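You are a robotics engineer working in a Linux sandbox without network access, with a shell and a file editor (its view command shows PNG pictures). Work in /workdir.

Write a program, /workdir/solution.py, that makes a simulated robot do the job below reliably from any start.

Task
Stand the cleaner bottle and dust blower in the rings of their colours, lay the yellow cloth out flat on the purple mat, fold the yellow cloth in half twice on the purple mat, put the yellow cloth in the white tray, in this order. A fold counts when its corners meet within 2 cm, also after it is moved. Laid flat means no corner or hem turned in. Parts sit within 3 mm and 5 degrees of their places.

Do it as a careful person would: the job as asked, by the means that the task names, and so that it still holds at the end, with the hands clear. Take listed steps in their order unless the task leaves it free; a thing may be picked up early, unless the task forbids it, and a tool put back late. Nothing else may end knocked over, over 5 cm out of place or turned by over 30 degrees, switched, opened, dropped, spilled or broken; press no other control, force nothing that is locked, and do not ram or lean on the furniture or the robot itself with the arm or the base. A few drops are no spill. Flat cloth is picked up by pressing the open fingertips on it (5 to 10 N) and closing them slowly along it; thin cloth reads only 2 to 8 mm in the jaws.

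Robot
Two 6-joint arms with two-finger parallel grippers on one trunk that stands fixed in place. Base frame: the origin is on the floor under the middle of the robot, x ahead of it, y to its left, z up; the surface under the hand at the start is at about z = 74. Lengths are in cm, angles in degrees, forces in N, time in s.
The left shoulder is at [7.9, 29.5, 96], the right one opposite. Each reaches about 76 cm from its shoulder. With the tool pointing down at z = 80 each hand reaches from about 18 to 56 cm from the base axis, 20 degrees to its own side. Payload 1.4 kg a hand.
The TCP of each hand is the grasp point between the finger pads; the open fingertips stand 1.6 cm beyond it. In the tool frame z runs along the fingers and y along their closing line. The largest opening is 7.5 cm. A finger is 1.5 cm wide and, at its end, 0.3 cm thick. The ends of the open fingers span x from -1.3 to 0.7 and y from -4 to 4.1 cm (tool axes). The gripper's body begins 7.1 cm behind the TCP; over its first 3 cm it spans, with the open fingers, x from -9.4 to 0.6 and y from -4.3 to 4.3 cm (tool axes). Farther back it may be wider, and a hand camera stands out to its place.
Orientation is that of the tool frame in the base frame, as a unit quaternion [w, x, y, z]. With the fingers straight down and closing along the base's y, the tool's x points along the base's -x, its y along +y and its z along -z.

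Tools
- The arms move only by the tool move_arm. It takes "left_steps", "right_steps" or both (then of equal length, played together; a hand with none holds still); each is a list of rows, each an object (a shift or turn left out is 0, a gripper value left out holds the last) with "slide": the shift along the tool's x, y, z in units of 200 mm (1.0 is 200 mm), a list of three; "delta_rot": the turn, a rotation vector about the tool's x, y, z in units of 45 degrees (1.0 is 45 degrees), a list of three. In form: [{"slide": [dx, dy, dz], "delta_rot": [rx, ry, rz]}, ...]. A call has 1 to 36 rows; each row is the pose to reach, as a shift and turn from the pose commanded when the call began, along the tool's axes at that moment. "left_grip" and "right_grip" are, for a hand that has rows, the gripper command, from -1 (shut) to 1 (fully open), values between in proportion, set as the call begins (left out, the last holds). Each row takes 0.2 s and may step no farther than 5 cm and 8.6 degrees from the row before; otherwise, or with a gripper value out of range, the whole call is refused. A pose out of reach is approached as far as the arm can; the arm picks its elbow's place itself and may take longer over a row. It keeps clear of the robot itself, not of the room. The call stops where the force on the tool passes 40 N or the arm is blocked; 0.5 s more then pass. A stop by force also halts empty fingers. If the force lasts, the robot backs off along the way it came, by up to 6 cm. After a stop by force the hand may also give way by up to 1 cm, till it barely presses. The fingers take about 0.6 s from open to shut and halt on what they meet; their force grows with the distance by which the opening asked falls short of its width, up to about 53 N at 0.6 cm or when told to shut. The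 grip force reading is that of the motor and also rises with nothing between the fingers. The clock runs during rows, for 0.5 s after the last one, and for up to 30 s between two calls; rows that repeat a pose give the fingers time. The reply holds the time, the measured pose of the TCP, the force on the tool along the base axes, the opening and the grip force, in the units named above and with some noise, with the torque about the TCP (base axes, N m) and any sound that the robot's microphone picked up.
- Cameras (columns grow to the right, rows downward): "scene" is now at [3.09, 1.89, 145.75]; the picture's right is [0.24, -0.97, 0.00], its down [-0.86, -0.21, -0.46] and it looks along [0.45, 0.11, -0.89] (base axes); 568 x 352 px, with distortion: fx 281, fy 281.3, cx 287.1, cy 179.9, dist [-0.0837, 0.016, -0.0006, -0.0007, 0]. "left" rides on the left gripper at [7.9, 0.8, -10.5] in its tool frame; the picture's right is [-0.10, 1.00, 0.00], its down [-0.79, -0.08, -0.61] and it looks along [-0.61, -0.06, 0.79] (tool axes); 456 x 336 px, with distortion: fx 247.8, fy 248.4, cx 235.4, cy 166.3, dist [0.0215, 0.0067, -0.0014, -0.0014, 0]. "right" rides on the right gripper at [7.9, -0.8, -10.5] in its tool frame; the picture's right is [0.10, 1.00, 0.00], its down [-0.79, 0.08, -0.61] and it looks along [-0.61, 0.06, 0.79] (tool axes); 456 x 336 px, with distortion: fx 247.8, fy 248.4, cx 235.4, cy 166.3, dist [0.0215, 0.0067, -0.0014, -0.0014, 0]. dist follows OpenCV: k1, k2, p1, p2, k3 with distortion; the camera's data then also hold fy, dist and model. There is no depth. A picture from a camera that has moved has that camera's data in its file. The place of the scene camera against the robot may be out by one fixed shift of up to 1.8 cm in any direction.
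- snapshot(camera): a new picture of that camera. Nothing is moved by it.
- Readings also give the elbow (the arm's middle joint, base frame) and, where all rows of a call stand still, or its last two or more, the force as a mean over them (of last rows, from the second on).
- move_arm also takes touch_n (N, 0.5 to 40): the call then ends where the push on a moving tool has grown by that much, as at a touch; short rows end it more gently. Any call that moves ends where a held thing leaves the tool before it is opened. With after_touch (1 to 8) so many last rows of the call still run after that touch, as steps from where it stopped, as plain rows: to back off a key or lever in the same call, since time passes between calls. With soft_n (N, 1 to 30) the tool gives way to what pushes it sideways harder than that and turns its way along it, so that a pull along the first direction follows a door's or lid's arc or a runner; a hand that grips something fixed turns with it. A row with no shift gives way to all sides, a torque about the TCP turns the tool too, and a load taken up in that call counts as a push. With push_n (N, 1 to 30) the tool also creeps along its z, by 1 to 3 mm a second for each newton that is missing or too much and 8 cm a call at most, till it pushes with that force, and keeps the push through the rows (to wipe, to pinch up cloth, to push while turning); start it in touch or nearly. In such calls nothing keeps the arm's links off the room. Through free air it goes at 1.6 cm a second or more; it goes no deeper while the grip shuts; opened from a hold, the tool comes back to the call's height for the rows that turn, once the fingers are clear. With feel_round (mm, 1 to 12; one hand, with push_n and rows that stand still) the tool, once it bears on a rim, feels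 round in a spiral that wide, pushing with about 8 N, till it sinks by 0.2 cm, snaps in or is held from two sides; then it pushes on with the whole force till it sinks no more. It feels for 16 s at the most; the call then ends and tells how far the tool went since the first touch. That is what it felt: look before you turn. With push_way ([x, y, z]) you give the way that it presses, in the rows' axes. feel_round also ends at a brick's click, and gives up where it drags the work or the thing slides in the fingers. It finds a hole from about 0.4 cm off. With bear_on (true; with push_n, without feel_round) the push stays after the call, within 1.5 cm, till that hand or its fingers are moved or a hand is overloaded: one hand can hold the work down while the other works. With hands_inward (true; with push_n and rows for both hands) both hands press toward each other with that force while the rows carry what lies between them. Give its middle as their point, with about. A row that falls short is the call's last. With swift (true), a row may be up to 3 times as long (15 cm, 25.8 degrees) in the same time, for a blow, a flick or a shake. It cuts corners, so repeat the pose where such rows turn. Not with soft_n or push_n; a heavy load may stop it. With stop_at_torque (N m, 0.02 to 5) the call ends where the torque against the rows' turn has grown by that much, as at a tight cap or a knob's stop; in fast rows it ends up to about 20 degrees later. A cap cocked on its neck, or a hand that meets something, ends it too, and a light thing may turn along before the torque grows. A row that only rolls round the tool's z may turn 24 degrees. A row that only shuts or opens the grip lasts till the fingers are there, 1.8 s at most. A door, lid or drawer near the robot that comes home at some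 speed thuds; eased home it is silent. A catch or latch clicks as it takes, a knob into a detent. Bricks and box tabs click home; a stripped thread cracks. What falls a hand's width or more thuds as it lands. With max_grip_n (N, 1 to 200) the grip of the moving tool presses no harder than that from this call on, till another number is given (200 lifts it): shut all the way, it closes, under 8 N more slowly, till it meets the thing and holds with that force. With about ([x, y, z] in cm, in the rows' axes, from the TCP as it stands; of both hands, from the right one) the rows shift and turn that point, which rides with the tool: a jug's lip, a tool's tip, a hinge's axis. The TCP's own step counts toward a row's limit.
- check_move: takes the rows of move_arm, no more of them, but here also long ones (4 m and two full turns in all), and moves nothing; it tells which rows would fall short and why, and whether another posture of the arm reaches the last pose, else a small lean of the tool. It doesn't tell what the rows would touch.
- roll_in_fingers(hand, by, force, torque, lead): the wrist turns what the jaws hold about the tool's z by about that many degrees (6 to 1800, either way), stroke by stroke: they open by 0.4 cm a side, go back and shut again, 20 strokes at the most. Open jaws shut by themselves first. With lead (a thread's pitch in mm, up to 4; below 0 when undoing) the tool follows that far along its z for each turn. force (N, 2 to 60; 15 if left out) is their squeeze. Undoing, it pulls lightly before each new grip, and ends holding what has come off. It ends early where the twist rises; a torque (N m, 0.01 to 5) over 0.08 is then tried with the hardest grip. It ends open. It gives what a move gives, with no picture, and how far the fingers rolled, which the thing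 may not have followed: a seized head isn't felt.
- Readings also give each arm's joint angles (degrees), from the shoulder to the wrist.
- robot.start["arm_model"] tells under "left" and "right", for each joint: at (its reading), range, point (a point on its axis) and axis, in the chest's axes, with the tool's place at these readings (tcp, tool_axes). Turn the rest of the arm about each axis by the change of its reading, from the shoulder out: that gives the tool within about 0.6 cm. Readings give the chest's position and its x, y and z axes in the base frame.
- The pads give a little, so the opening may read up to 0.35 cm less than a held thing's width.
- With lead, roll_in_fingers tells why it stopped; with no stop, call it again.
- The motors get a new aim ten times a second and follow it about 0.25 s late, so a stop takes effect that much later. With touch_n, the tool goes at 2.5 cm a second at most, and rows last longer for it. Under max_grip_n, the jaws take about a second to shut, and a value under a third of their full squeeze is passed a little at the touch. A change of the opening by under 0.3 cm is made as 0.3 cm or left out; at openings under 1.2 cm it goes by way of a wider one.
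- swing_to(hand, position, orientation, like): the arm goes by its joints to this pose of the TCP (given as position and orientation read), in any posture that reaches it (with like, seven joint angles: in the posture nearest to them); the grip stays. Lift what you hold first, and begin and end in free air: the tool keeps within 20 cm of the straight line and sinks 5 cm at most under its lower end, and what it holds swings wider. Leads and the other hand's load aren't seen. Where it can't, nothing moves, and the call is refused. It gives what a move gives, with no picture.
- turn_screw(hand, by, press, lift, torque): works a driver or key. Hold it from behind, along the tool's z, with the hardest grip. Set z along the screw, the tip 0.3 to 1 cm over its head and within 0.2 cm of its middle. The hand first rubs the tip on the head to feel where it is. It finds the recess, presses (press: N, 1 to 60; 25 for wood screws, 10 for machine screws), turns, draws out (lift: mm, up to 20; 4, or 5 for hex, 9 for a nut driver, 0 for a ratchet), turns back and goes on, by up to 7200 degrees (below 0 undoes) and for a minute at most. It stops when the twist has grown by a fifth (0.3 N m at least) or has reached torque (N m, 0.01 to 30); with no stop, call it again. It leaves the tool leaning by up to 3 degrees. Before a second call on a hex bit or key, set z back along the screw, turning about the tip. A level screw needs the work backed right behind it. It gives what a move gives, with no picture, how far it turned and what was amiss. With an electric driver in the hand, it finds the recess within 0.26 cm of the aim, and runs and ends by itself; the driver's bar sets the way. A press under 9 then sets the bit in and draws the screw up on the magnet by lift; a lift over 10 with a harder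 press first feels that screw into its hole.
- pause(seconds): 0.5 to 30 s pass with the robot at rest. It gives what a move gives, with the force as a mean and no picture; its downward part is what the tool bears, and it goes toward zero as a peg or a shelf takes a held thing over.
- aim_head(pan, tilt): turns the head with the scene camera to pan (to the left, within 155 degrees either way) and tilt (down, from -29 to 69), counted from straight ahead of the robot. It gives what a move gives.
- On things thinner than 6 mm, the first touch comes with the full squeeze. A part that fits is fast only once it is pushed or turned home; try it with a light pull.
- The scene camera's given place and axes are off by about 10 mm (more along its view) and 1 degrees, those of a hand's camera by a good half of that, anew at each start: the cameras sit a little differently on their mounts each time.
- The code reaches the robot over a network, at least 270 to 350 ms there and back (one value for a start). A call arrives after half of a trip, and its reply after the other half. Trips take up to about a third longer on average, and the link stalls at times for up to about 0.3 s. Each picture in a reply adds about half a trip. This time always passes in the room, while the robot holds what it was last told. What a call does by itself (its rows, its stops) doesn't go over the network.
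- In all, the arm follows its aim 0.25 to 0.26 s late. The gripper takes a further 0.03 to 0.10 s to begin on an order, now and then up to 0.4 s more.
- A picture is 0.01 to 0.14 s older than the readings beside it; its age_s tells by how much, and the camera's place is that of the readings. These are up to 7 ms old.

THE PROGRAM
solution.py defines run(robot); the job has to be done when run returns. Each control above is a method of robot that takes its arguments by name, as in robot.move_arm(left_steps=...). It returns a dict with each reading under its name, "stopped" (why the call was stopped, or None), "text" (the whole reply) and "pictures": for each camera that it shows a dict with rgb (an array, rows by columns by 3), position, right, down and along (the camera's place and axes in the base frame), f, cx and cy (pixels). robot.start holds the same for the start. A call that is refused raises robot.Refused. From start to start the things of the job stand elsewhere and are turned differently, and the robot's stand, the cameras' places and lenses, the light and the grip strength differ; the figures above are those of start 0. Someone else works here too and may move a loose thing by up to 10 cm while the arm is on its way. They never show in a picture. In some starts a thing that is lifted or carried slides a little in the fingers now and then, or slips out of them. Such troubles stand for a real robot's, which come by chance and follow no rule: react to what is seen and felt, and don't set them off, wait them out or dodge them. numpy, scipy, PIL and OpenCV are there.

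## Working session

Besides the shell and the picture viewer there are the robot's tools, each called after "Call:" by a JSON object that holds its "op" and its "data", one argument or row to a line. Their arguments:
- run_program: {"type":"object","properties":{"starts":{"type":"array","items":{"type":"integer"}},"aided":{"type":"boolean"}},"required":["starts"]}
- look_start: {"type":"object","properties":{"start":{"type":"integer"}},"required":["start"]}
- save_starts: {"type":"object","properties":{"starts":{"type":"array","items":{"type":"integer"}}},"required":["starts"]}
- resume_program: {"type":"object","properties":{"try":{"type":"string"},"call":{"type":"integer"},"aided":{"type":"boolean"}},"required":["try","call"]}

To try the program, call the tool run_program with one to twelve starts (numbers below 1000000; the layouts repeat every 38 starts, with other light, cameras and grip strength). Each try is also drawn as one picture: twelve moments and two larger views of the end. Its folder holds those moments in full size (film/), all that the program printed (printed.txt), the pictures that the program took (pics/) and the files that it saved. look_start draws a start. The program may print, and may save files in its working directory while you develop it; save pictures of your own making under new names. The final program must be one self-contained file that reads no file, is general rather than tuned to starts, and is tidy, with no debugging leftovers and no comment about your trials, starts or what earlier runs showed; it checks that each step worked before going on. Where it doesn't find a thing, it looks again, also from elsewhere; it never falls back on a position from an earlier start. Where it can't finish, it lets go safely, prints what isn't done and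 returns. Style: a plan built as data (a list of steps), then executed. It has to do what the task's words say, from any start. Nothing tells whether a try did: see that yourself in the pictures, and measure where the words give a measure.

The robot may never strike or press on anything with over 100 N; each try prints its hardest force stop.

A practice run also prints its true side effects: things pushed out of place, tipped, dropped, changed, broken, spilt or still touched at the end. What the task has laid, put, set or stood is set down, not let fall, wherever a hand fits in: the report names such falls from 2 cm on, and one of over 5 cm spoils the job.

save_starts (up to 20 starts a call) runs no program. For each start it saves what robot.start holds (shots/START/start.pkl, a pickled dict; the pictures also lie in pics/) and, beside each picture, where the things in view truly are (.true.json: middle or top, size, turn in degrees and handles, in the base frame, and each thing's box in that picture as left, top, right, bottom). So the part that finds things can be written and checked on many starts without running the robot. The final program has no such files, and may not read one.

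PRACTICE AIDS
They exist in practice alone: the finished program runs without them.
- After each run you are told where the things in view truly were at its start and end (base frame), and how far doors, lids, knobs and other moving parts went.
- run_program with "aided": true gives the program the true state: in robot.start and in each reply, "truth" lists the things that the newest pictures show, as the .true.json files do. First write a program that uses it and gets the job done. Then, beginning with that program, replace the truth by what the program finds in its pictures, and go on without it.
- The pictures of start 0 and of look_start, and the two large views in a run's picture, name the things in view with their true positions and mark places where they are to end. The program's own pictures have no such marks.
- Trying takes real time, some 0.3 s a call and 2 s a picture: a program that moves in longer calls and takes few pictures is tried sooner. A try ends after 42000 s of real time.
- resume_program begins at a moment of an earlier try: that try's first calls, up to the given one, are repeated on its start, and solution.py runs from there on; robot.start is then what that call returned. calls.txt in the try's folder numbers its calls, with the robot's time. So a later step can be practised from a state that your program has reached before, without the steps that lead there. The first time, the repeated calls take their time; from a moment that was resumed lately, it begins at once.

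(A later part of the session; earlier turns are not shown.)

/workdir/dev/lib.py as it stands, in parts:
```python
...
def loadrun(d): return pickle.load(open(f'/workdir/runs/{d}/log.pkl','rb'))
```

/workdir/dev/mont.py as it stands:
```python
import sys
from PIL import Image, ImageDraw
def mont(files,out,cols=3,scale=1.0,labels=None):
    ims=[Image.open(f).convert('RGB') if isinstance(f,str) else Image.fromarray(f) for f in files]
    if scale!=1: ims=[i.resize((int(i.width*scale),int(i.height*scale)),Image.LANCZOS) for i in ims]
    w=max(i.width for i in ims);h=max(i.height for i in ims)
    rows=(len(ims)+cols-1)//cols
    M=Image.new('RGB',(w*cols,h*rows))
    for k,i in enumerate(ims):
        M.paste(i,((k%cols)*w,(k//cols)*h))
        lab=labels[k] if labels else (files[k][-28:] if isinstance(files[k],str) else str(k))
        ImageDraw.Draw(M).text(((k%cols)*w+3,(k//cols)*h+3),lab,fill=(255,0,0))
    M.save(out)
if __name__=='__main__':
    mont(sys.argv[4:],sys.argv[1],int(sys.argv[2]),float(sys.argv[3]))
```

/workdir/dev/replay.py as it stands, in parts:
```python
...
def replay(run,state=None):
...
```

```bash
cd /workdir && cat dev/g.py dev/z.py dev/off.py dev/replay.py dev/top.py; cat dev/e15.py dev/e16.py dev/e17.py dev/e18.py dev/e19.py; ls runs | tr '\n' ' '
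```

```text
# usage: g.py run [xscale] [ccols] [substring filters]: montage of tagged pictures
import sys,pickle,numpy as np
sys.path.insert(0,'/workdir/dev')
from mont import mont
scale=.75; cols=4; runs=[]; filt=[]
for a in sys.argv[1:]:
    if a[0]=='x' and a[1] in '.0123': scale=float(a[1:])
    elif a[0]=='c' and a[1:].isdigit(): cols=int(a[1:])
    elif '_start' in a: runs.append(a)
    else: filt.append(a)
ims=[];labs=[]
for run in runs:
    D=pickle.load(open(f'/workdir/runs/{run}/log.pkl','rb')); L=D['log']
    for tag,n in D['extra']:
        c=L[n-1][1]['camera']
        if filt and not any((f==tag+':'+c or f==tag or (f.endswith('*') and tag.startswith(f[:-1])) or f==':'+c) for f in filt): continue
        im=L[n-1][2]['pictures'][c]['rgb']
        ims.append(np.ascontiguousarray(np.array(__import__('cv2').resize(im[40:280,122:448],(456,336))) if c=='scene' else im[::-1,::-1])); labs.append(f'{run[9:]} {n} {tag}')
mont(ims,'/workdir/view/a.png',cols,scale,labs)
# usage: z.py run [ccols] [kzoom] n n ...: zoom on the fingertips in hand pictures
import sys,pickle,numpy as np,cv2
sys.path.insert(0,'/workdir/dev')
from mont import mont
ims=[];labs=[];cols=4;k=2.4
for a in sys.argv[1:]:
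    if '_start' in a: run=a; D=pickle.load(open(f'/workdir/runs/{a}/log.pkl','rb')); L=D['log']; T={n:t for t,n in D['extra']}; continue
    if a[0]=='c': cols=int(a[1:]); continue
    if a[0]=='k': k=float(a[1:]); continue
    for n in ([int(a)] if a.isdigit() else [n for n,t in T.items() if a in (t, t+':'+L[n-1][1]['camera']) and L[n-1][1]['camera']!='scene']):
        c=L[n-1][1]['camera']; im=L[n-1][2]['pictures'][c]['rgb'][::-1,::-1]
        w,h=int(420/k),int(320/k); cx,cy=221,205
        ims.append(cv2.resize(np.ascontiguousarray(im[max(0,cy-h//2):cy+h//2,max(0,cx-w//2):cx+w//2]),(420,320),interpolation=cv2.INTER_CUBIC)); labs.append(f'{run[:3]} {n} {T[n]} {c}')
mont(ims,'/workdir/view/a.png',cols,1,labs)
exec(open('/workdir/dev/replay.py').read())
def world(run='018_start0', state='018_start0/stood'):
    w=replay(run,state); S=pickle.load(open(f'/workdir/runs/{state}.pkl','rb'))
    for t in RINGS: w.poses[t]=S['poses'][t.name]
    return w
def pair_margin(w, tips):
    poses={h:w.reaching(h,t) for h,t in tips.items()}
    pitch={h:round(length(turn_of(poses[h][1].T@tips[h][1]))) for h in tips}
    return [round(w.margin(h,[p]),1) for h,p in poses.items()], round(room_between(*[w.arms[h].balls(p) for h,p in poses.items()]),1), list(pitch.values())
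exec(open('/workdir/dev/lib.py').read())
class Fake:
    def __init__(s,D): s.start=D['start']; s.log=D['log']; s.i=0
    def __getattr__(s,name):
        def f(**kw):
            n,k,r,dt=s.log[s.i]; s.i+=1
            assert n==name,(n,name,s.i); return r
        return f
def replay(run,state=None):
    D=loadrun(run); f=Fake(D)
    if state:
        S=pickle.load(open(f'/workdir/runs/{state}.pkl','rb')); f.start.update(S['start'])
        w=Worker(f); sv=w.survey; sv.state,sv.prior,sv.mounts,w.tray=S['state'],S['prior'],S['mounts'],S['tray']
        for h,a in w.arms.items(): a.offsets=sv.state[sv.PARTS[h]][:6]
    else:
        w=Worker(f); w.calibrate()
    w.log=D['log']; w.extra=D['extra']; return w
def view_at(w,n):
    "view of the snapshot at or before call n (1-based)"
    i=n-1
    while w.log[i][0]!='snapshot': i-=1
    j=i
    while j>=0 and 'left_position' not in w.log[j][2]: j-=1
    for a in w.arms.values(): a.take(w.log[j][2] if j>=0 else w.rig.robot.start)
    c=w.log[i][1]['camera']; v=w.survey.view(c,w.log[i][2]['pictures'][c]); v.truth={t['name'].split()[-1]+('_top' if 'top' in t else ''):t for t in w.log[i][2].get('truth',[])}; v.n=i+1
    return v
# usage: top.py run state n n ...: pictures laid onto the table plane (x up, y left), 5 cm ticks, true corners marked
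exec(open('/workdir/dev/replay.py').read())
def top(w,v,box=(20,68,-24,28),k=9,z=.3):
    X,Y=np.meshgrid(np.arange(box[1],box[0],-1/k),np.arange(box[3],box[2],-1/k),indexing='ij')
    px=v.project(at(np.stack([X,Y],-1),w.table+z)).astype(np.float32)
    im=cv2.remap(v.rgb,px,None,cv2.INTER_CUBIC)
    P=lambda p:(int((box[3]-p[1])*k),int((box[1]-p[0])*k))
    for a in range(0,80,5):
        for b in range(-60,60,5): cv2.circle(im,P((a,b)),2 if a%10==0 and b%10==0 else 1,(255,255,255),-1)
    for a in range(0,80,10): cv2.putText(im,str(a),P((a,box[3])),0,.4,(255,255,255))
    for b in range(-60,60,10): cv2.putText(im,str(b),P((box[0]+.5,b)),0,.4,(255,255,255))
    if 'cloth' in v.truth and hasattr(w,'tm'):
        for c in v.truth['cloth']['own_corners']: cv2.circle(im,P(w.survey.from_mat((np.array(c[:2])-w.tm[:2])@turn([0,0,w.survey.mat_yaw if abs(w.survey.mat_yaw)>20 else 0])[:2,:2])),3,(255,0,0),1)
    return im,P
def find_tm(w):
    for l in w.log:
        for t in l[2].get('truth',[]):
            if 'mat' in t['name'] and 'top' in t: w.tm=np.array(t['top']); return
if __name__=='__main__':
    w=replay(sys.argv[1],sys.argv[2] if '/' in sys.argv[2] else None); find_tm(w)
    ns=[int(a) for a in sys.argv[3:]]
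    mont([top(w,view_at(w,n))[0] for n in ns],'/workdir/view/a.png',min(len(ns),4),1,[str(n) for n in ns])
def run(robot):
    try:
        w, d = resumed(robot, '018_start0/stood'); WORK.pop()
        for p, opening, force, lean in (((46, 4), 7.5, 6, 5), ((46, 10), 7.5, 12, 5), ((46, -3), 5, 12, 5), ((46, 4), 5, 6, 30), ((46, 10), 7.5, 3, 5), ((33.5, 4), 5, 6, 5)):
            probe(d, 'left', np.array(p, float), facing(2, lean), opening, force, tag='lean %d' % lean)
        for force, v in ((3, 3), (10, 3)):
            C0 = corners_now(d); slide(d, {'left': np.array([44., 17])}, np.array([0, v]), force)
            dbg('SLIDE', force, ' '.join('(%.1f %.1f)' % tuple(v[:2]) for v in corners_now(d) - C0))
    except (Trouble, Setback) as e:
        dbg('TROUBLE', e); peek('trouble')
    finally:
        dump(robot, TAGS)
def run(robot):
    try:
        w, d = resumed(robot, '018_start0/stood'); WORK.pop(); w.park()
        X, Y = np.array([1., 0]), np.array([0, 1.])
        C = own(corners_now(d)); edge(d, 'left', [C[:2, 0].max(), C[:2, 1].min() - 2], -X, -90, 4.5, .8, 6)
        C = own(corners_now(d)); edge(d, 'right', [C[2:, 0].min() - 2, C[2:, 1].min()], Y, 0, 5.5, .6, 6)
        C = own(corners_now(d)); edge(d, 'left', [C[:2, 0].max(), C[:2, 1].min() - 2], -X, -90, 6, 1.5, 10)
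        C = own(corners_now(d)); edge(d, 'right', [C[2:, 0].max(), C[2:, 1].max() + 2], -X, 90, 7, 1, 10)
    except (Trouble, Setback) as e:
        dbg('TROUBLE', e); peek('trouble')
    finally:
        dump(robot, TAGS)
def run(robot):
    try:
        w, d = resumed(robot, '018_start0/stood')
        fold2_mid(d)
    except (Trouble, Setback) as e:
        dbg('TROUBLE', e); peek('trouble')
    finally:
        dump(robot, TAGS)
def run(robot):
    try:
        w, d = resumed(robot, '018_start0/stood')
        fwd, line = drape1(d)
        free(d, {h: -2 * fwd for h in HANDS}, 4.5)
        report(d, 'fold1'); dbg('GAPS', corner_gaps(robot))
        fwd, line = drape2(d)
        free(d, {h: 2 * SIGN[h] * line for h in HANDS}, 4.5, 1.0)
        report(d, 'fold2'); dbg('GAPS', gaps_text(robot)); closeup(d, 'packet')
    except (Trouble, Setback) as e:
        dbg('TROUBLE', e); peek('trouble')
    finally:
        dump(robot, TAGS)
def run(robot):
    try:
        w, d = resumed(robot, '018_start0/stood')
        if robot.start['t'] < 400:
            flip1(d, roll=0); report(d, 'fold1'); dbg('GAPS', corner_gaps(robot))
        else:
            flip2(d); report(d, 'fold2'); dbg('GAPS', gaps_text(robot))
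        closeup(d, 'packet')
    except (Trouble, Setback) as e:
        dbg('TROUBLE', e); peek('trouble')
    finally:
        dump(robot, TAGS)
002_start1 005_start0 006_start0 007_start1 007_start16 007_start17 007_start7 008_start1 008_start11 008_start16 008_start17 008_start27 008_start3 008_start4 008_start7 009_start16 009_start3 009_start4 009_start7 010_start0 010_start1 010_start14 010_start16 010_start2 010_start20 010_start27 010_start28 010_start5 010_start7 011_start0 011_start1 011_start14 011_start16 011_start27 011_start28 011_start5 011_start7 012_start0 013_start0 014_start0 015_start0 016_start0 017_start0 018_start0 018_start1 018_start2 018_start3 018_start5 018_start7 019_start0 020_start0 021_start0 022_start0 023_start0 024_start0 025_start0 026_start0 027_start0 028_start0 029_start0 030_start0 031_start0 032_start0 033_start0 034_start0 035_start0 036_start0 037_start0 038_start0 039_start0 040_start0 041_start0 042_start0 043_start0 044_start0 045_start0 046_start0 047_start0 048_start0 049_start0 050_start0 051_start0 
```

```bash
cd /workdir && for s in 0 2 3 7 1; do echo == $s; grep -v -E "^\[[0-9]+\] (pick|insert|stands|set_down)" runs/018_start$s/dbg.txt | cut -c1-200 | head -45; done
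```

```text
== 0
[41] mat [53.5   8.33 -0.6  74.  ]
[63] DONE cleaner bottle 102.4
[85] DONE dust blower 140.7
[86] saved stood
[87]   <spread> t=144 open 0.25 top 5.9 (36.2 -19.4 0.1) (34.5 -30.9 0.1) (49.9 -24.3 0.1) (42.2 -15.8 0.5) sides [11.6 16.7 11.5  7. ]
[87] flat? False share 0.254 sides [19.9 10.9 21.3 13. ] diag [22.2 25.2] ang [119, 140, 148, 81] dev -2.5/0.9 -1.5/0.0 -3.2/0.2 -2.2/0.0
[87] -- open_out ()
[94] pinched right [ 34.17 -19.72] yaw -50 lean 8 gap 0.3 7.1
[94] -- trail ()
[98]   <hold_corner> t=179 open 0.32 top 5.4 (42.6 -32.4 2.2) (37.1 -5.7 0.1) (39.6 6.2 0.1) (32.9 -14.4 0.1) sides [27.3 12.1 21.6 20.6]
[108] pinched right [40.01  3.29] yaw -70 lean 8 gap 0.28 8.8
[108] -- trail ()
[112]   <hold_corner> t=221 open 0.36 top 4.5 (38.7 11.2 3.4) (35.9 -1.0 0.1) (41.1 -33.9 4.2) (41.4 -8.4 0.1) sides [12.9 33.6 25.8 20.1]
[118] pinched left [35.24 -3.54] yaw -70 lean 8 gap 0.19 14.9
[125]   <open_out> t=262 open 0.77 top 3.4 (35.9 26.3 0.1) (60.7 21.1 0.5) (59.6 -7.3 1.9) (39.2 -8.5 1.2) sides [25.4 28.4 20.5 35. ]
[126]    REACH left hand  row 16 (row 16: the arm would meet the other arm; short by 2.6 cm and 1.0 degrees)
[126] SETBACK the left hand does not get at the cloth [3.98, 0.28]
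[127]   <setback> t=267 open 0.77 top 3.4 (35.9 26.3 0.1) (60.7 21.1 0.5) (59.6 -7.4 1.9) (39.2 -8.5 1.2) sides [25.4 28.5 20.5 35. ]
[128]    REACH right hand row 1 (row 1: the arm would meet the other arm; short by 1.4 cm and 4.0 degrees)
[130]    REACH left hand  row 1 (row 1: the arm would meet the other arm; short by 0.9 cm and 0.0 degrees)
[130]    REACH right hand row 1 (row 1: the arm would meet the other arm; short by 1.5 cm and 1.0 degrees)
[132]   <spread> t=275 open 0.78 top 2.4 (35.9 26.3 0.1) (60.7 21.0 0.5) (60.2 -9.4 1.1) (39.2 -8.5 1.2) sides [25.4 30.4 21.  35. ]
[132] flat? False share 0.782 sides [27.4 27.2 30.6 34.7] diag [39.3 45. ] ang [104, 95, 143, 100] dev -2.0/0.5 -0.7/1.4 -4.0/0.0 -1.3/0.0
[132] -- open_out ()
[139] pinched right [41.11 -6.02] yaw 55 lean 8 gap 0.25 12.2
[139] -- trail ()
[143]   <hold_corner> t=311 open 0.36 top 5.8 (33.4 -6.7 0.1) (45.2 9.7 0.2) (36.8 -10.2 0.1) (41.5 -34.3 4.6) sides [20.2 21.6 25.  29.2]
[153] pinched right [44.02  7.16] yaw 68 lean 16 gap 0.24 8.4
[153] -- trail ()
[157]   <hold_corner> t=351 open 0.41 top 4.6 (42.1 -2.3 1.9) (45.3 -32.1 1.8) (43.5 -3.6 2.4) (31.4 8.3 0.1) sides [30.  28.6 17.1 15.1]
[167] pinched right [31.78  5.38] yaw -260 lean 8 gap 0.25 6.7
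[167] -- trail ()
[171]   <hold_corner> t=393 open 0.38 top 4.8 (45.7 -5.9 0.1) (35.4 11.0 0.7) (38.1 -4.1 0.1) (44.9 -31.5 1.3) sides [19.8 15.4 28.2 25.6]
[177] pinched left [ 35.27 -15.9 ] yaw -58 lean 16 gap 0.18 52.9
[178]    REACH right hand row 16 (row 16: the arm would meet the other arm; short by 1.5 cm and 0.0 degrees)
[178] SETBACK the cloth did not come along [0.18, 0.24]
[179]   <setback> t=412 open 0.15 top 25.0 (37.6 -1.0 0.1) (29.0 11.5 0.1) (31.9 12.9 6.7) (35.3 -9.1 21.5) sides [15.1  7.3 26.7 23. ]
[184]   <spread> t=422 open 0.24 top 5.7 (37.6 -0.7 0.1) (28.4 12.0 0.1) (35.3 12.5 1.2) (29.8 -13.1 0.1) sides [15.7  7.  26.3 14.7]
[184] flat? False share 0.234 sides [10.2 24.  13.3 27.6] diag [30.1 26.2] ang [68, 114, 108, 140] dev -0.5/0.9 -1.6/1.8 -1.6/0.1 -2.2/1.6
[184] -- open_out ()
[191] pinched right [ 30.62 -10.31] yaw 70 lean 8 gap 0.24 53.5
[191] -- trail ()
[195]   <hold_corner> t=455 open 0.45 top 7.3 (39.2 -12.9 0.1) (37.7 10.2 0.9) (44.0 -5.0 0.1) (41.4 -33.9 3.8) sides [23.2 16.4 29.3 21.5]
[205] SETBACK the cloth did not come along [7.48, 0.0]
[206]   <setback> t=474 open 0.47 top 3.9 (39.2 -12.9 0.1) (37.7 10.1 0.9) (44.0 -5.0 0.1) (42.8 -35.5 0.1) sides [23.1 16.3 30.5 22.8]
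== 2
[41] mat [51.11  8.36  0.03 74.07]
[63] DONE cleaner bottle 108.2
[85] DONE dust blower 145.8
[86] saved stood
[87]   <spread> t=149 open 0.25 top 6.0 (33.4 -27.6 0.1) (28.5 -36.6 1.2) (48.1 -33.4 0.1) (38.8 -23.5 0.1) sides [10.2 19.9 13.6  6.8]
[87] flat? False share 0.260 sides [25.4 12.7 20.1 11.2] diag [22.7 28.1] ang [118, 98, 134, 96] dev -3.1/0.0 -0.9/0.6 -2.4/0.0 -1.2/0.4
[87] -- open_out ()
[94] pinched right [ 28.78 -26.19] yaw -56 lean 8 gap 0.28 13.1
[94] -- trail ()
[98]   <hold_corner> t=186 open 0.26 top 5.7 (39.5 -31.3 0.1) (48.9 -18.3 0.1) (46.2 -4.4 1.6) (36.4 -14.5 0.1) sides [16.  14.2 14.2 17.1]
[108] pinched right [43.79 -6.84] yaw -80 lean 8 gap 0.13 50.7
[108] -- trail ()
[112]   <hold_corner> t=226 open 0.40 top 5.3 (33.7 12.8 0.1) (35.2 -3.5 0.3) (43.9 -34.1 5.3) (45.0 -8.3 0.1) sides [16.4 32.2 26.3 23.9]
[118] pinched left [ 50.02 -13.99] yaw -85 lean 44 gap 0.26 12.6
[125]   <open_out> t=270 open 0.75 top 3.0 (34.9 25.2 0.1) (32.2 0.2 0.5) (63.6 0.5 2.7) (55.6 21.4 0.1) sides [25.1 31.5 22.5 21. ]
[132] pinched left [34.45  2.16] yaw 42 lean 8 gap 0.23 13.6
[139]   <spread> t=314 open 0.85 top 2.6 (34.7 20.9 0.7) (68.2 20.6 2.6) (65.4 -13.1 1.0) (38.5 -14.5 0.8) sides [33.6 33.9 26.9 35.6]
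[139] flat? False share 0.873 sides [29.4 33.9 35.  35.2] diag [47.  47.3] ang [102, 53, 73, 101] dev -0.3/2.7 -0.9/1.8 -0.5/0.1 -1.2/0.0
[139] -- lay_again (False)
[146] pinched left [36.8  18.85] yaw -45 lean 8 gap 0.28 6.2
[153]    STOPPED stopped in row 2 (right hand): the held thing left the tool; the commanded pose is now the measured one
[153] SETBACK the cloth did not come along [0.28, 0.1]
[154]   <setback> t=352 open 0.81 top 3.7 (34.7 20.4 2.1) (66.0 21.2 3.1) (65.2 -12.4 3.7) (37.5 -13.2 0.9) sides [31.3 33.6 27.9 33.7]
[159]   <spread> t=361 open 0.82 top 3.7 (34.0 20.2 1.4) (65.9 21.2 3.2) (65.2 -12.4 3.7) (37.5 -13.2 0.9) sides [32.  33.6 27.9 33.6]
[159] flat? False share 0.834 sides [30.4 33.9 33.2 32.9] diag [46.  46.2] ang [100, 65, 86, 91] dev -0.3/1.0 -0.4/1.0 -0.3/0.3 -0.2/0.0
[159] -- open_out ()
[166] pinched right [ 36.89 -10.55] yaw 45 lean 8 gap 0.25 10.6
[166] -- trail ()
[170]   <hold_corner> t=399 open 0.46 top 5.1 (39.8 -3.1 0.3) (43.8 11.8 2.4) (36.0 -3.4 0.1) (44.8 -35.3 5.1) sides [15.6 17.2 33.5 32.9]
[176] pinched left [33.65 -4.21] yaw -67 lean 8 gap 0.14 50.4
[183]   <open_out> t=436 open 0.72 top 2.4 (50.2 19.0 0.7) (46.6 31.6 0.1) (33.3 -1.2 0.3) (61.9 -10.1 2.3) sides [13.1 35.4 30.  31.4]
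[190] pinched left [35.98 -0.06] yaw 27 lean 8 gap 0.26 12.3
[197]   <spread> t=480 open 0.68 top 3.0 (46.9 -4.2 0.1) (37.3 18.5 1.0) (64.7 20.7 1.3) (69.0 -12.1 2.4) sides [24.7 27.5 33.1 23.6]
[197] flat? False share 0.707 sides [32.6 32.9 30.4 22.8] diag [37.4 45.7] ang [139, 50, 97, 98] dev -0.9/1.1 -0.8/0.2 -0.5/0.3 -1.3/0.0
[197] -- lay_again (False)
[204] pinched left [39.57 16.29] yaw -44 lean 8 gap 0.19 49.7
[211] pinched right [39.6  -1.65] yaw 44 lean 8 gap 0.36 49.5
[212] SETBACK the cloth did not come along [0.19, 0.34]
[213]   <setback> t=522 open 0.11 top 39.3 (69.4 -5.8 34.3) (66.4 16.5 36.6) (71.2 8.8 7.5) (77.1 -8.8 10.8) sides [22.6 30.5 18.9 24.9]
[216]    REACH right hand row 5 (row 5: the arm can't take that pose from this posture; short by 1.1 cm and 0.0 degrees)
[218]   <spread> t=534 open 0.33 top 5.3 (59.9 -7.9 0.1) (54.2 7.1 0.1) (67.5 9.9 0.1) (74.6 -8.2 0.1) sides [16.  13.6 19.4 14.7]
[218] flat? False share 0.361 sides [20.7 23.1 17.1 20.5] diag [28.9 28.7] ang [124, 90, 114, 118] dev -1.1/0.6 -1.1/2.4 -1.2/0.0 -1.7/0.0
[218] -- open_out ()
[220] SETBACK the yellow cloth is not where it was seen [7.49, 4.0]
[221]   <setback> t=539 open 0.33 top 5.3 (59.9 -7.9 0.1) (54.2 7.1 0.1) (67.5 9.9 0.1) (74.6 -8.2 0.1) sides [16.  13.6 19.4 14.7]
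== 3
[41] mat [49.78  3.34  0.16 74.02]
[62] DONE cleaner bottle 100.5
[84] DONE dust blower 136.1
[85] saved stood
[86]   <spread> t=139 open 0.26 top 5.8 (37.6 -23.0 0.1) (34.5 -32.7 0.1) (47.2 -29.7 0.5) (43.7 -19.1 0.1) sides [10.2 13.1 11.1  7.3]
[86] flat? False share 0.256 sides [19.3 10.3 22.5 12.4] diag [24.  23.4] ang [129, 159, 129, 101] dev -2.3/0.0 -1.8/0.0 -4.1/0.2 -1.6/0.3
[86] -- open_out ()
[93] pinched right [ 37.23 -20.54] yaw -81 lean 8 gap 0.2 58.5
[93] -- trail ()
[97]   <hold_corner> t=173 open 0.28 top 5.4 (29.1 -36.2 0.1) (42.3 -7.7 0.1) (39.4 -6.5 0.1) (41.9 -15.8 3.1) sides [31.5  3.1 10.1 24.3]
[107] pinched right [37.89 -8.54] yaw 61 lean 8 gap 0.24 58.0
[107] -- trail ()
[111]   <hold_corner> t=209 open 0.33 top 4.6 (33.9 -2.7 0.1) (43.3 -20.2 0.8) (39.5 -35.0 4.6) (34.7 -7.1 2.0) sides [19.9 15.8 28.4  4.9]
[121] pinched right [35.85 -5.08] yaw -59 lean 8 gap 0.27 13.9
[121] -- trail ()
[125]   <hold_corner> t=251 open 0.40 top 4.6 (35.7 -38.9 3.4) (33.6 -6.2 0.1) (39.6 8.7 0.6) (29.3 -9.0 0.2) sides [32.9 16.1 20.5 30.7]
[131] pinched left [ 32.8  -10.63] yaw -74 lean 8 gap 0.31 25.3
[138]   <open_out> t=291 open 0.70 top 3.3 (59.9 -10.0 1.5) (34.0 -3.1 0.1) (40.3 25.6 0.1) (61.0 16.8 0.2) sides [26.9 29.4 22.5 26.9]
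[145] pinched left [36.48 -1.57] yaw 30 lean 8 gap 0.17 58.2
[152]   <spread> t=331 open 0.69 top 2.6 (64.7 -16.2 2.2) (66.8 17.0 2.6) (33.9 15.0 0.1) (42.5 -5.4 1.4) sides [33.3 33.  22.1 24.7]
[152] flat? False share 0.713 sides [28.9 33.2 34.4 26.3] diag [40.7 45.4] ang [114, 64, 84, 98] dev -0.3/3.9 -1.4/0.8 -0.5/0.2 -1.2/0.0
[152] -- lay_again (False)
[159] pinched left [35.88 13.23] yaw -39 lean 8 gap 0.2 15.3
[166]    STOPPED stopped in row 2 (right hand): the held thing left the tool; the commanded pose is now the measured one
[166] SETBACK the cloth did not come along [0.2, 0.0]
[167]   <setback> t=364 open 0.66 top 2.8 (64.4 -15.8 2.6) (62.8 17.4 0.8) (34.1 14.8 2.1) (42.1 -4.9 1.3) sides [33.3 28.8 21.2 24.9]
[172]   <spread> t=373 open 0.67 top 2.8 (64.4 -15.8 2.6) (62.8 17.4 0.8) (33.5 14.9 0.1) (42.1 -4.9 1.3) sides [33.3 29.4 21.6 24.9]
[172] flat? False share 0.679 sides [29.1 33.  31.5 25.3] diag [37.9 45.3] ang [116, 77, 97, 91] dev -0.6/2.8 -1.4/0.0 -0.5/0.0 -0.7/0.1
[172] -- open_out ()
[179] pinched right [36.43 13.47] yaw -58 lean 0 gap 0.34 11.5
[179] -- trail ()
[183]   <hold_corner> t=408 open 0.35 top 5.1 (42.5 9.4 1.1) (34.3 -11.8 0.1) (36.0 -39.3 4.1) (38.0 -9.9 1.1) sides [22.8 27.8 29.6 19.8]
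[189] pinched left [31.77 -8.7 ] yaw -73 lean 8 gap 0.27 8.5
[196]   <open_out> t=450 open 0.55 top 4.0 (44.7 17.8 0.4) (55.2 14.2 3.2) (59.5 -12.6 1.7) (38.2 -0.4 2.0) sides [11.5 27.2 24.6 19.4]
[203] SETBACK the cloth did not come along [0.0, 0.31]
[204]   <setback> t=464 open 0.55 top 3.9 (44.7 17.8 0.4) (55.2 14.2 3.2) (59.5 -12.6 1.7) (38.2 -0.4 2.0) sides [11.5 27.2 24.6 19.4]
[209]   <spread> t=474 open 0.50 top 4.2 (44.7 17.8 0.4) (54.8 14.3 3.0) (52.9 -13.3 0.1) (38.2 -0.4 2.0) sides [11.  27.7 19.6 19.4]
[209] flat? False share 0.521 sides [23.7 28.7 19.9 27.1] diag [32.4 38.1] ang [128, 101, 115, 102] dev -3.7/0.1 -0.7/0.6 -0.7/0.0 -2.1/0.0
[209] -- open_out ()
[216] pinched right [ 59.43 -10.42] yaw -41 lean 38 gap 0.2 57.9
[216] -- trail ()
[220]   <hold_corner> t=506 open 0.33 top 4.2 (35.5 1.7 0.9) (30.5 -10.7 0.4) (39.9 -38.2 0.7) (45.7 -13.9 0.1) sides [13.4 29.  25.  18.7]
[230] pinched right [34.77  0.07] yaw 58 lean 8 gap 0.27 13.0
[230] -- trail ()
[234]   <hold_corner> t=547 open 0.36 top 6.3 (38.7 -35.5 5.5) (35.2 -11.1 3.0) (32.5 5.3 0.6) (37.2 -10.9 1.4) sides [24.8 16.8 16.9 25. ]
== 7
[41] mat [48.92  3.45  0.06 74.03]
[62] DONE cleaner bottle 103.3
[84] DONE dust blower 140.9
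[85] saved stood
[86]   <spread> t=144 open 0.25 top 7.3 (45.4 -26.4 0.1) (37.8 -33.9 0.1) (52.6 -37.0 0.1) (49.3 -25.3 0.6) sides [10.7 15.1 12.1  4.2]
[86] flat? False share 0.251 sides [ 9.3 22.3 11.4 20.5] diag [23.3 24.2] ang [153, 124, 117, 145] dev -1.3/0.0 -3.5/0.0 -1.4/0.2 -3.0/0.0
[86] -- open_out ()
[93] pinched right [ 45.59 -24.55] yaw -97 lean 8 gap 0.28 50.9
[93] -- trail ()
[97]   <hold_corner> t=179 open 0.29 top 5.8 (30.5 -33.5 0.1) (42.9 -19.9 0.9) (37.3 -6.5 0.1) (36.9 -20.4 1.6) sides [18.5 14.5 14.  14.7]
[107] pinched right [37.35 -9.58] yaw 83 lean 8 gap 0.28 6.8
[107] -- trail ()
[111]   <hold_corner> t=222 open 0.45 top 4.3 (45.7 3.8 0.1) (22.9 -12.5 0.3) (39.8 -34.7 4.0) (22.5 -12.0 0.2) sides [28.  28.1 28.7 28. ]
[121] pinched right [45.44  0.8 ] yaw 78 lean 8 gap 0.3 9.5
[121] -- trail ()
[125]   <hold_corner> t=265 open 0.33 top 4.2 (40.1 -35.1 3.9) (37.8 -10.7 0.4) (46.9 4.2 0.1) (42.1 -8.0 0.7) sides [24.7 17.4 13.  27.4]
[135] pinched right [45.61  1.02] yaw 56 lean 8 gap 0.28 50.7
[135] -- trail ()
[139]   <hold_corner> t=304 open 0.47 top 4.9 (50.2 1.2 1.7) (25.5 -11.8 0.9) (39.9 -35.0 4.5) (29.1 -13.9 0.1) sides [27.9 27.5 24.1 25.9]
[142] SETBACK no corner of the cloth came free [7.5, 3.98]
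[143]   <setback> t=312 open 0.47 top 2.7 (50.2 1.2 1.7) (25.5 -11.9 0.9) (37.8 -32.1 1.7) (29.1 -14.0 0.1) sides [27.9 23.6 20.1 26. ]
[147]   <spread> t=319 open 0.47 top 2.7 (50.2 1.2 1.7) (25.5 -11.9 0.9) (37.8 -32.1 1.7) (29.1 -14.0 0.1) sides [27.9 23.6 20.1 26. ]
[147] flat? False share 0.475 sides [ 9.5 39.4  4.1 39.6] diag [38.2 41.6] ang [175, 114, 137, 95] dev -2.3/0.0 -1.0/0.0 -0.7/0.1 -14.5/0.0
[147] -- open_out ()
[154] pinched right [49.91 -0.04] yaw 74 lean 16 gap 0.25 51.5
[154] -- trail ()
[158]   <hold_corner> t=352 open 0.35 top 5.8 (38.9 -36.1 5.0) (39.6 -8.4 0.7) (38.6 3.7 0.1) (38.1 -11.2 0.3) sides [28.  12.2 14.9 25.3]
[168] pinched right [39.12  0.71] yaw -266 lean 8 gap 0.28 18.3
[168] -- trail ()
[172]   <hold_corner> t=395 open 0.35 top 5.2 (33.5 4.0 0.9) (44.5 -10.8 0.2) (40.1 -35.0 4.1) (35.6 -11.2 0.1) sides [18.5 24.9 24.5 15.4]
[182] pinched right [33.42  1.73] yaw -263 lean 8 gap 0.25 14.7
[182] -- trail ()
[186]   <hold_corner> t=438 open 0.51 top 5.5 (38.7 -36.3 5.5) (31.6 -17.7 0.1) (25.0 6.3 0.9) (48.6 -8.6 0.1) sides [20.6 24.9 28.  29.8]
[192] SETBACK the cloth did not come along [0.0, 0.25]
[193]   <setback> t=453 open 0.51 top 5.4 (38.7 -36.3 5.4) (31.6 -17.7 0.1) (25.0 6.3 0.9) (48.7 -8.7 0.1) sides [20.6 24.9 28.1 29.8]
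[198]   <spread> t=464 open 0.54 top 3.3 (37.7 -41.4 1.2) (31.6 -17.7 0.1) (25.0 6.3 0.9) (48.7 -8.7 0.1) sides [24.5 24.9 28.1 34.5]
[198] flat? False share 0.521 sides [ 0.7 49.2  0.9 49.2] diag [49.2 49.2] ang [83, 84, 84, 84] dev -0.1/0.0 -18.0/0.0 -0.1/0.0 -4.9/0.0
[198] -- open_out ()
[205] pinched right [ 37.41 -39.31] yaw -72 lean 16 gap 0.28 14.7
[205] -- trail ()
[209]   <hold_corner> t=503 open 0.30 top 4.5 (39.1 -35.3 4.1) (39.3 -8.3 2.3) (39.6 4.6 2.0) (40.7 -7.5 1.9) sides [27.1 12.9 12.2 27.9]
[219] pinched right [39.24  3.38] yaw 53 lean 8 gap 0.2 50.9
[219] -- trail ()
[223]   <hold_corner> t=542 open 0.28 top 5.5 (41.2 3.7 0.1) (38.4 -8.7 2.6) (38.6 -36.3 3.9) (36.0 -11.6 4.3) sides [13.  27.6 24.8 16.7]
[233] pinched right [42.04  0.86] yaw -268 lean 8 gap 0.2 51.0
== 1
[41] mat [49.57 -1.49  0.36 73.97]
[62] DONE cleaner bottle 104.1
[259] DONE dust blower 408.4
[260] saved stood
[261]   <spread> t=412 open 0.26 top 6.3 (38.0 -27.4 0.1) (36.6 -37.8 0.4) (53.5 -30.6 0.1) (43.8 -23.1 0.1) sides [10.5 18.3 12.2  7.2]
[261] flat? False share 0.253 sides [22.7 11.9 19.  10.4] diag [21.6 25.4] ang [154, 150, 141, 127] dev -2.9/0.0 -3.0/0.0 -2.1/0.0 -1.6/0.0
[261] -- open_out ()
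[268] pinched right [ 56.72 -34.38] yaw -14 lean 8 gap 0.2 6.3
[268] -- trail ()
[272]   <hold_corner> t=449 open 0.34 top 4.3 (33.6 -3.7 0.1) (40.6 -9.9 1.6) (44.3 -36.1 0.4) (43.8 -20.6 0.1) sides [ 9.5 26.6 15.5 19.8]
[282] pinched right [34.07 -6.46] yaw -264 lean 8 gap 0.27 14.9
[282] -- trail ()
[286]   <hold_corner> t=490 open 0.31 top 4.3 (40.2 -39.0 3.4) (36.0 -15.2 0.1) (42.1 2.6 1.1) (39.1 -12.5 0.1) sides [24.4 18.8 15.3 26.7]
[296] pinched right [41.67  0.17] yaw 67 lean 8 gap 0.2 59.4
[296] -- trail ()
[300]   <hold_corner> t=527 open 0.45 top 5.8 (50.1 -2.3 1.6) (23.0 -17.4 0.1) (39.0 -39.8 4.8) (21.7 -16.9 0.4) sides [31.  27.9 29.1 32. ]
[310] pinched right [49.87 -3.83] yaw 46 lean 8 gap 0.15 60.2
[310] -- trail ()
[314]   <hold_corner> t=564 open 0.41 top 4.3 (39.0 -39.8 4.0) (44.1 -11.1 0.3) (50.9 2.8 0.1) (27.8 -13.4 0.1) sides [29.3 15.5 28.2 28.9]
[320] pinched left [ 30.35 -15.95] yaw -68 lean 16 gap 0.2 9.6
[327]   <open_out> t=607 open 0.76 top 2.9 (64.0 -13.2 2.8) (31.1 -14.6 1.0) (31.3 20.1 0.2) (59.7 12.1 2.1) sides [33.1 34.7 29.5 25.7]
[328]    REACH left hand  row 14 (row 14: the arm would meet the other arm; short by 0.6 cm and 0.0 degrees)
[328] SETBACK the left hand does not get at the cloth [3.99, 0.13]
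[329]   <setback> t=611 open 0.76 top 2.9 (64.0 -13.2 2.8) (31.1 -14.6 1.0) (31.3 20.1 0.2) (59.7 12.1 2.1) sides [33.1 34.7 29.5 25.7]
[330]    REACH right hand row 4 (row 4: the arm would meet the other arm; short by 1.8 cm and 6.0 degrees)
[334]   <spread> t=621 open 0.76 top 3.7 (62.4 -12.7 2.9) (31.1 -14.5 1.1) (31.3 20.1 0.2) (59.7 12.1 2.1) sides [31.5 34.6 29.5 24.9]
[334] flat? False share 0.775 sides [33.4 26.7 32.  33.6] diag [41.7 46.9] ang [97, 46, 117, 97] dev -0.6/1.6 -0.4/4.3 -1.5/0.0 -1.5/0.0
[334] -- open_out ()
[341] pinched right [ 32.32 -11.43] yaw 72 lean 8 gap 0.26 13.8
[341] -- trail ()
[345]   <hold_corner> t=657 open 0.41 top 4.6 (39.0 -13.9 0.1) (36.3 -42.0 4.6) (33.0 -14.7 0.1) (51.8 -1.3 0.1) sides [28.6 27.9 23.1 17.9]
[355] SETBACK the cloth did not come along [7.48, 0.0]
[356]   <setback> t=682 open 0.41 top 3.4 (39.0 -13.9 0.1) (35.4 -41.4 2.9) (33.0 -14.7 0.1) (52.5 -1.3 0.2) sides [27.9 26.9 23.7 18.4]
[360]   <spread> t=689 open 0.42 top 3.3 (39.0 -13.9 0.1) (35.4 -41.4 2.9) (33.0 -14.7 0.1) (54.2 -1.5 0.2) sides [27.9 26.9 25.  19.6]
[360] flat? False share 0.442 sides [ 2.3 43.5  3.  43.5] diag [42.9 44.2] ang [107, 81, 128, 111] dev -0.4/0.0 -2.2/0.0 -0.8/0.0 -15.6/0.0
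[360] -- open_out ()
[367] pinched right [ 37.96 -39.68] yaw 78 lean 0 gap 0.26 60.0
[367] -- trail ()
[371]   <hold_corner> t=724 open 0.39 top 6.3 (37.6 -13.3 0.1) (35.5 -41.3 5.1) (28.6 -15.5 0.1) (51.7 -2.2 1.2) sides [28.5 27.1 26.7 17.9]
[381] pinched right [51.54 -4.12] yaw 62 lean 16 gap 0.2 60.1
[381] -- trail ()
[385]   <hold_corner> t=760 open 0.37 top 5.7 (30.3 -13.4 1.7) (37.1 2.3 1.1) (38.8 -20.1 0.1) (38.6 -40.0 5.7) sides [17.2 22.5 20.7 28.1]
[395] pinched right [37.79  0.05] yaw -268 lean 8 gap 0.23 20.9
[395] -- trail ()
[399]   <hold_corner> t=802 open 0.33 top 5.2 (38.7 -15.7 0.1) (37.9 -39.3 1.5) (36.4 -19.3 0.7) (25.7 -3.7 2.1) sides [23.7 20.1 18.9 17.7]
```

```bash
cd /workdir && python dev/g.py 018_start0 018_start2 018_start3 x.5 c7 :scene && python -c "
from PIL import Image; print(Image.open('/workdir/view/a.png').size)"
```

```text
(1596, 2352)
```

View /workdir/view/a.png

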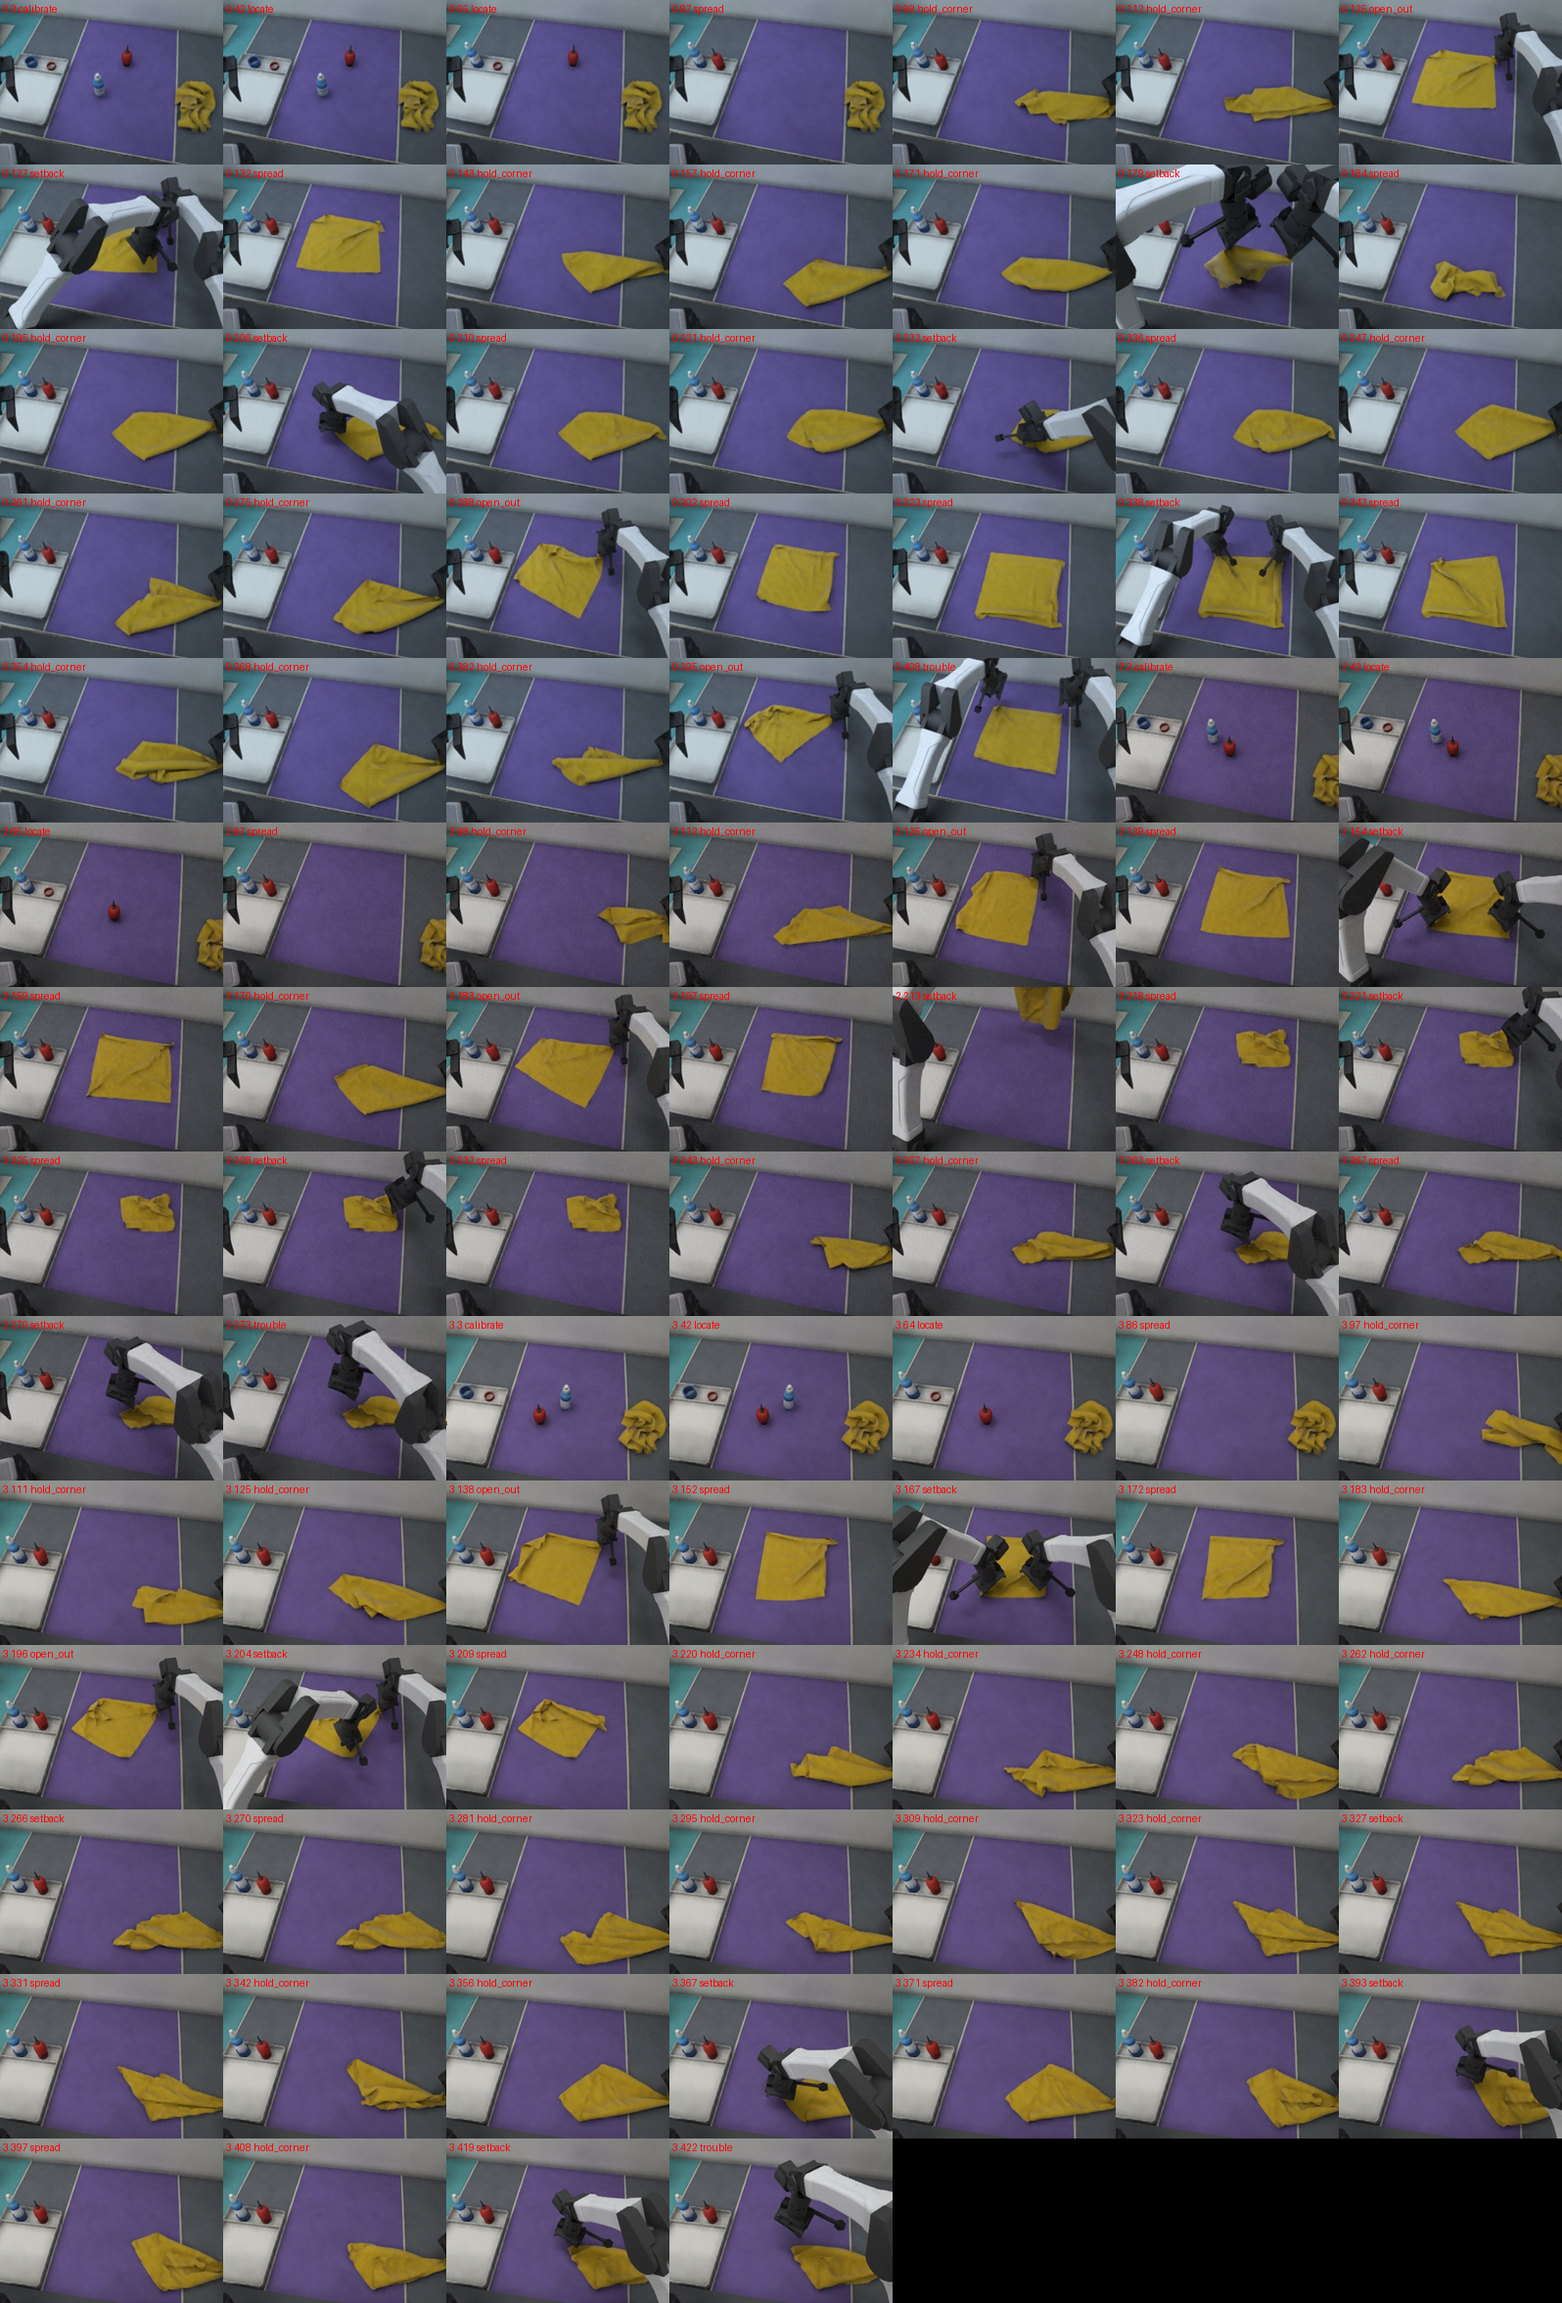

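```bash
cd /workdir && cat dev/lib.py; python - <<'E'
exec(open('/workdir/dev/replay.py').read())
ims=[];labs=[]
for run,lo,hi in (('018_start1',72,100),('018_start5',72,125)):
    D=loadrun(run); L=D['log']
    for tag,n in D['extra']:
        if lo<=n<=hi and L[n-1][1]['camera']!='scene':
            ims.append(np.ascontiguousarray(L[n-1][2]['pictures'][L[n-1][1]['camera']]['rgb'])); labs.append(f'{run[9:]} {n} {tag}')
print(labs)
sel=[i for i in range(len(ims))][:3]+[i for i in range(len(ims)) if labs[i][0]=='5'][:13]
mont([ims[i] for i in sel],'/workdir/view/a.png',4,.8,[labs[i] for i in sel])
E
grep -n "" runs/018_start5/dbg.txt | head -30 | cut -c1-200; sed -n 70,120p runs/018_start5/calls.txt | cut -c1-150
```

```text
import sys,json,glob,os,pickle
sys.path.insert(0,'/workdir/dev')
for f in sorted(glob.glob('/workdir/src/*.py')): exec(compile(open(f).read(),f,'exec'))
from mont import mont
from PIL import Image
np.set_printoptions(suppress=True,linewidth=200,precision=2)
def start(s):
    d=pickle.load(open(f'/workdir/shots/{s}/start.pkl','rb')); T={}
    for c in ['scene','left','right']:
        for t in json.load(open(f'/workdir/shots/{s}/pics/000_{c}.true.json'))['things']:
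            T[t['name'].split()[-1]+('_top' if 'top' in t else '')]=t
    return d,T
def loadpic(f):
    p=json.load(open(f[:-4]+'.json')); p['rgb']=np.array(Image.open(f).convert('RGB')); return p
def loadrun(d): return pickle.load(open(f'/workdir/runs/{d}/log.pkl','rb'))
['1 76 see_ring', '1 79 see_ring', '1 82 see_ring', '1 85 see_ring', '1 88 see_ring', '1 91 see_ring', '1 94 see_ring', '1 97 see_ring', '5 72 pick', '5 78 see_ring', '5 81 line_up', '5 87 see_ring', '5 90 line_up', '5 96 see_ring', '5 99 line_up', '5 105 see_ring', '5 108 line_up', '5 116 stand', '5 121 pick']
1:[41] mat [59.61  3.48  0.04 74.11]
2:[52] pick  -> ([2.96 0.   7.41], R(z=[-0.36  0.   -0.93])) 
3:[61] insert  -> (True, ([ 3.05 -0.1   7.46], R(z=[-0.37  0.   -0.93]))) 
4:[64] stands  -> True 
5:[64] DONE cleaner bottle 102.6
6:[76] pick  -> ([ 1.92 -0.    5.17], R(z=[-0.38  0.01 -0.93])) 
7:[113] insert  -> (True, ([ 1.92 -0.    5.17], R(z=[-0.38  0.01 -0.93]))) 
8:[116] stands  -> False 
9:[117]    REACH left hand  row 12 (row 12: joint 4 at its end (1 is at the shoulder); short by 0.5 cm and 1.0 degrees)
10:[118] stands  -> False 
11:[122] pick  -> None 
12:[127] pick  -> None 
13:[134] pick  -> None 
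14:[139] pick  -> None 
15:[144] pick  -> None 
16:[149] pick  -> None 
17:[154] pick  -> None 
18:[159] pick  -> None 
19:[164] pick  -> None 
20:[164] TROUBLE the dust blower does not stand in its ring
70 113.8 s snapshot
71 115.7 s move_arm
72 116.1 s snapshot
73 117.6 s move_arm
74 120.4 s move_arm
75 121.5 s move_arm
76 123.2 s move_arm
77 128.4 s move_arm
78 128.8 s snapshot
79 131.3 s move_arm
80 133.3 s move_arm
81 133.7 s snapshot
82 135.3 s move_arm
83 137.1 s move_arm
84 138.5 s move_arm
85 139.9 s move_arm
86 142.8 s move_arm
87 143.2 s snapshot
88 145.5 s move_arm
89 147.0 s move_arm
90 147.4 s snapshot
91 149.6 s move_arm
92 151.4 s move_arm
93 152.8 s move_arm
94 154.8 s move_arm
95 158.2 s move_arm
96 158.5 s snapshot
97 161.0 s move_arm
98 162.5 s move_arm
99 162.9 s snapshot
100 164.8 s move_arm
101 166.4 s move_arm
102 167.9 s move_arm
103 169.3 s move_arm
104 172.2 s move_arm
105 172.7 s snapshot
106 175.5 s move_arm
107 177.0 s move_arm
108 177.4 s snapshot
109 179.0 s move_arm
110 180.8 s move_arm
111 182.8 s move_arm
112 185.1 s move_arm
113 187.2 s move_arm
114 188.5 s move_arm
115 191.1 s move_arm
116 191.5 s snapshot
117 194.9 s move_arm
118 195.4 s snapshot
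119 196.0 s snapshot
120 200.0 s move_arm
```

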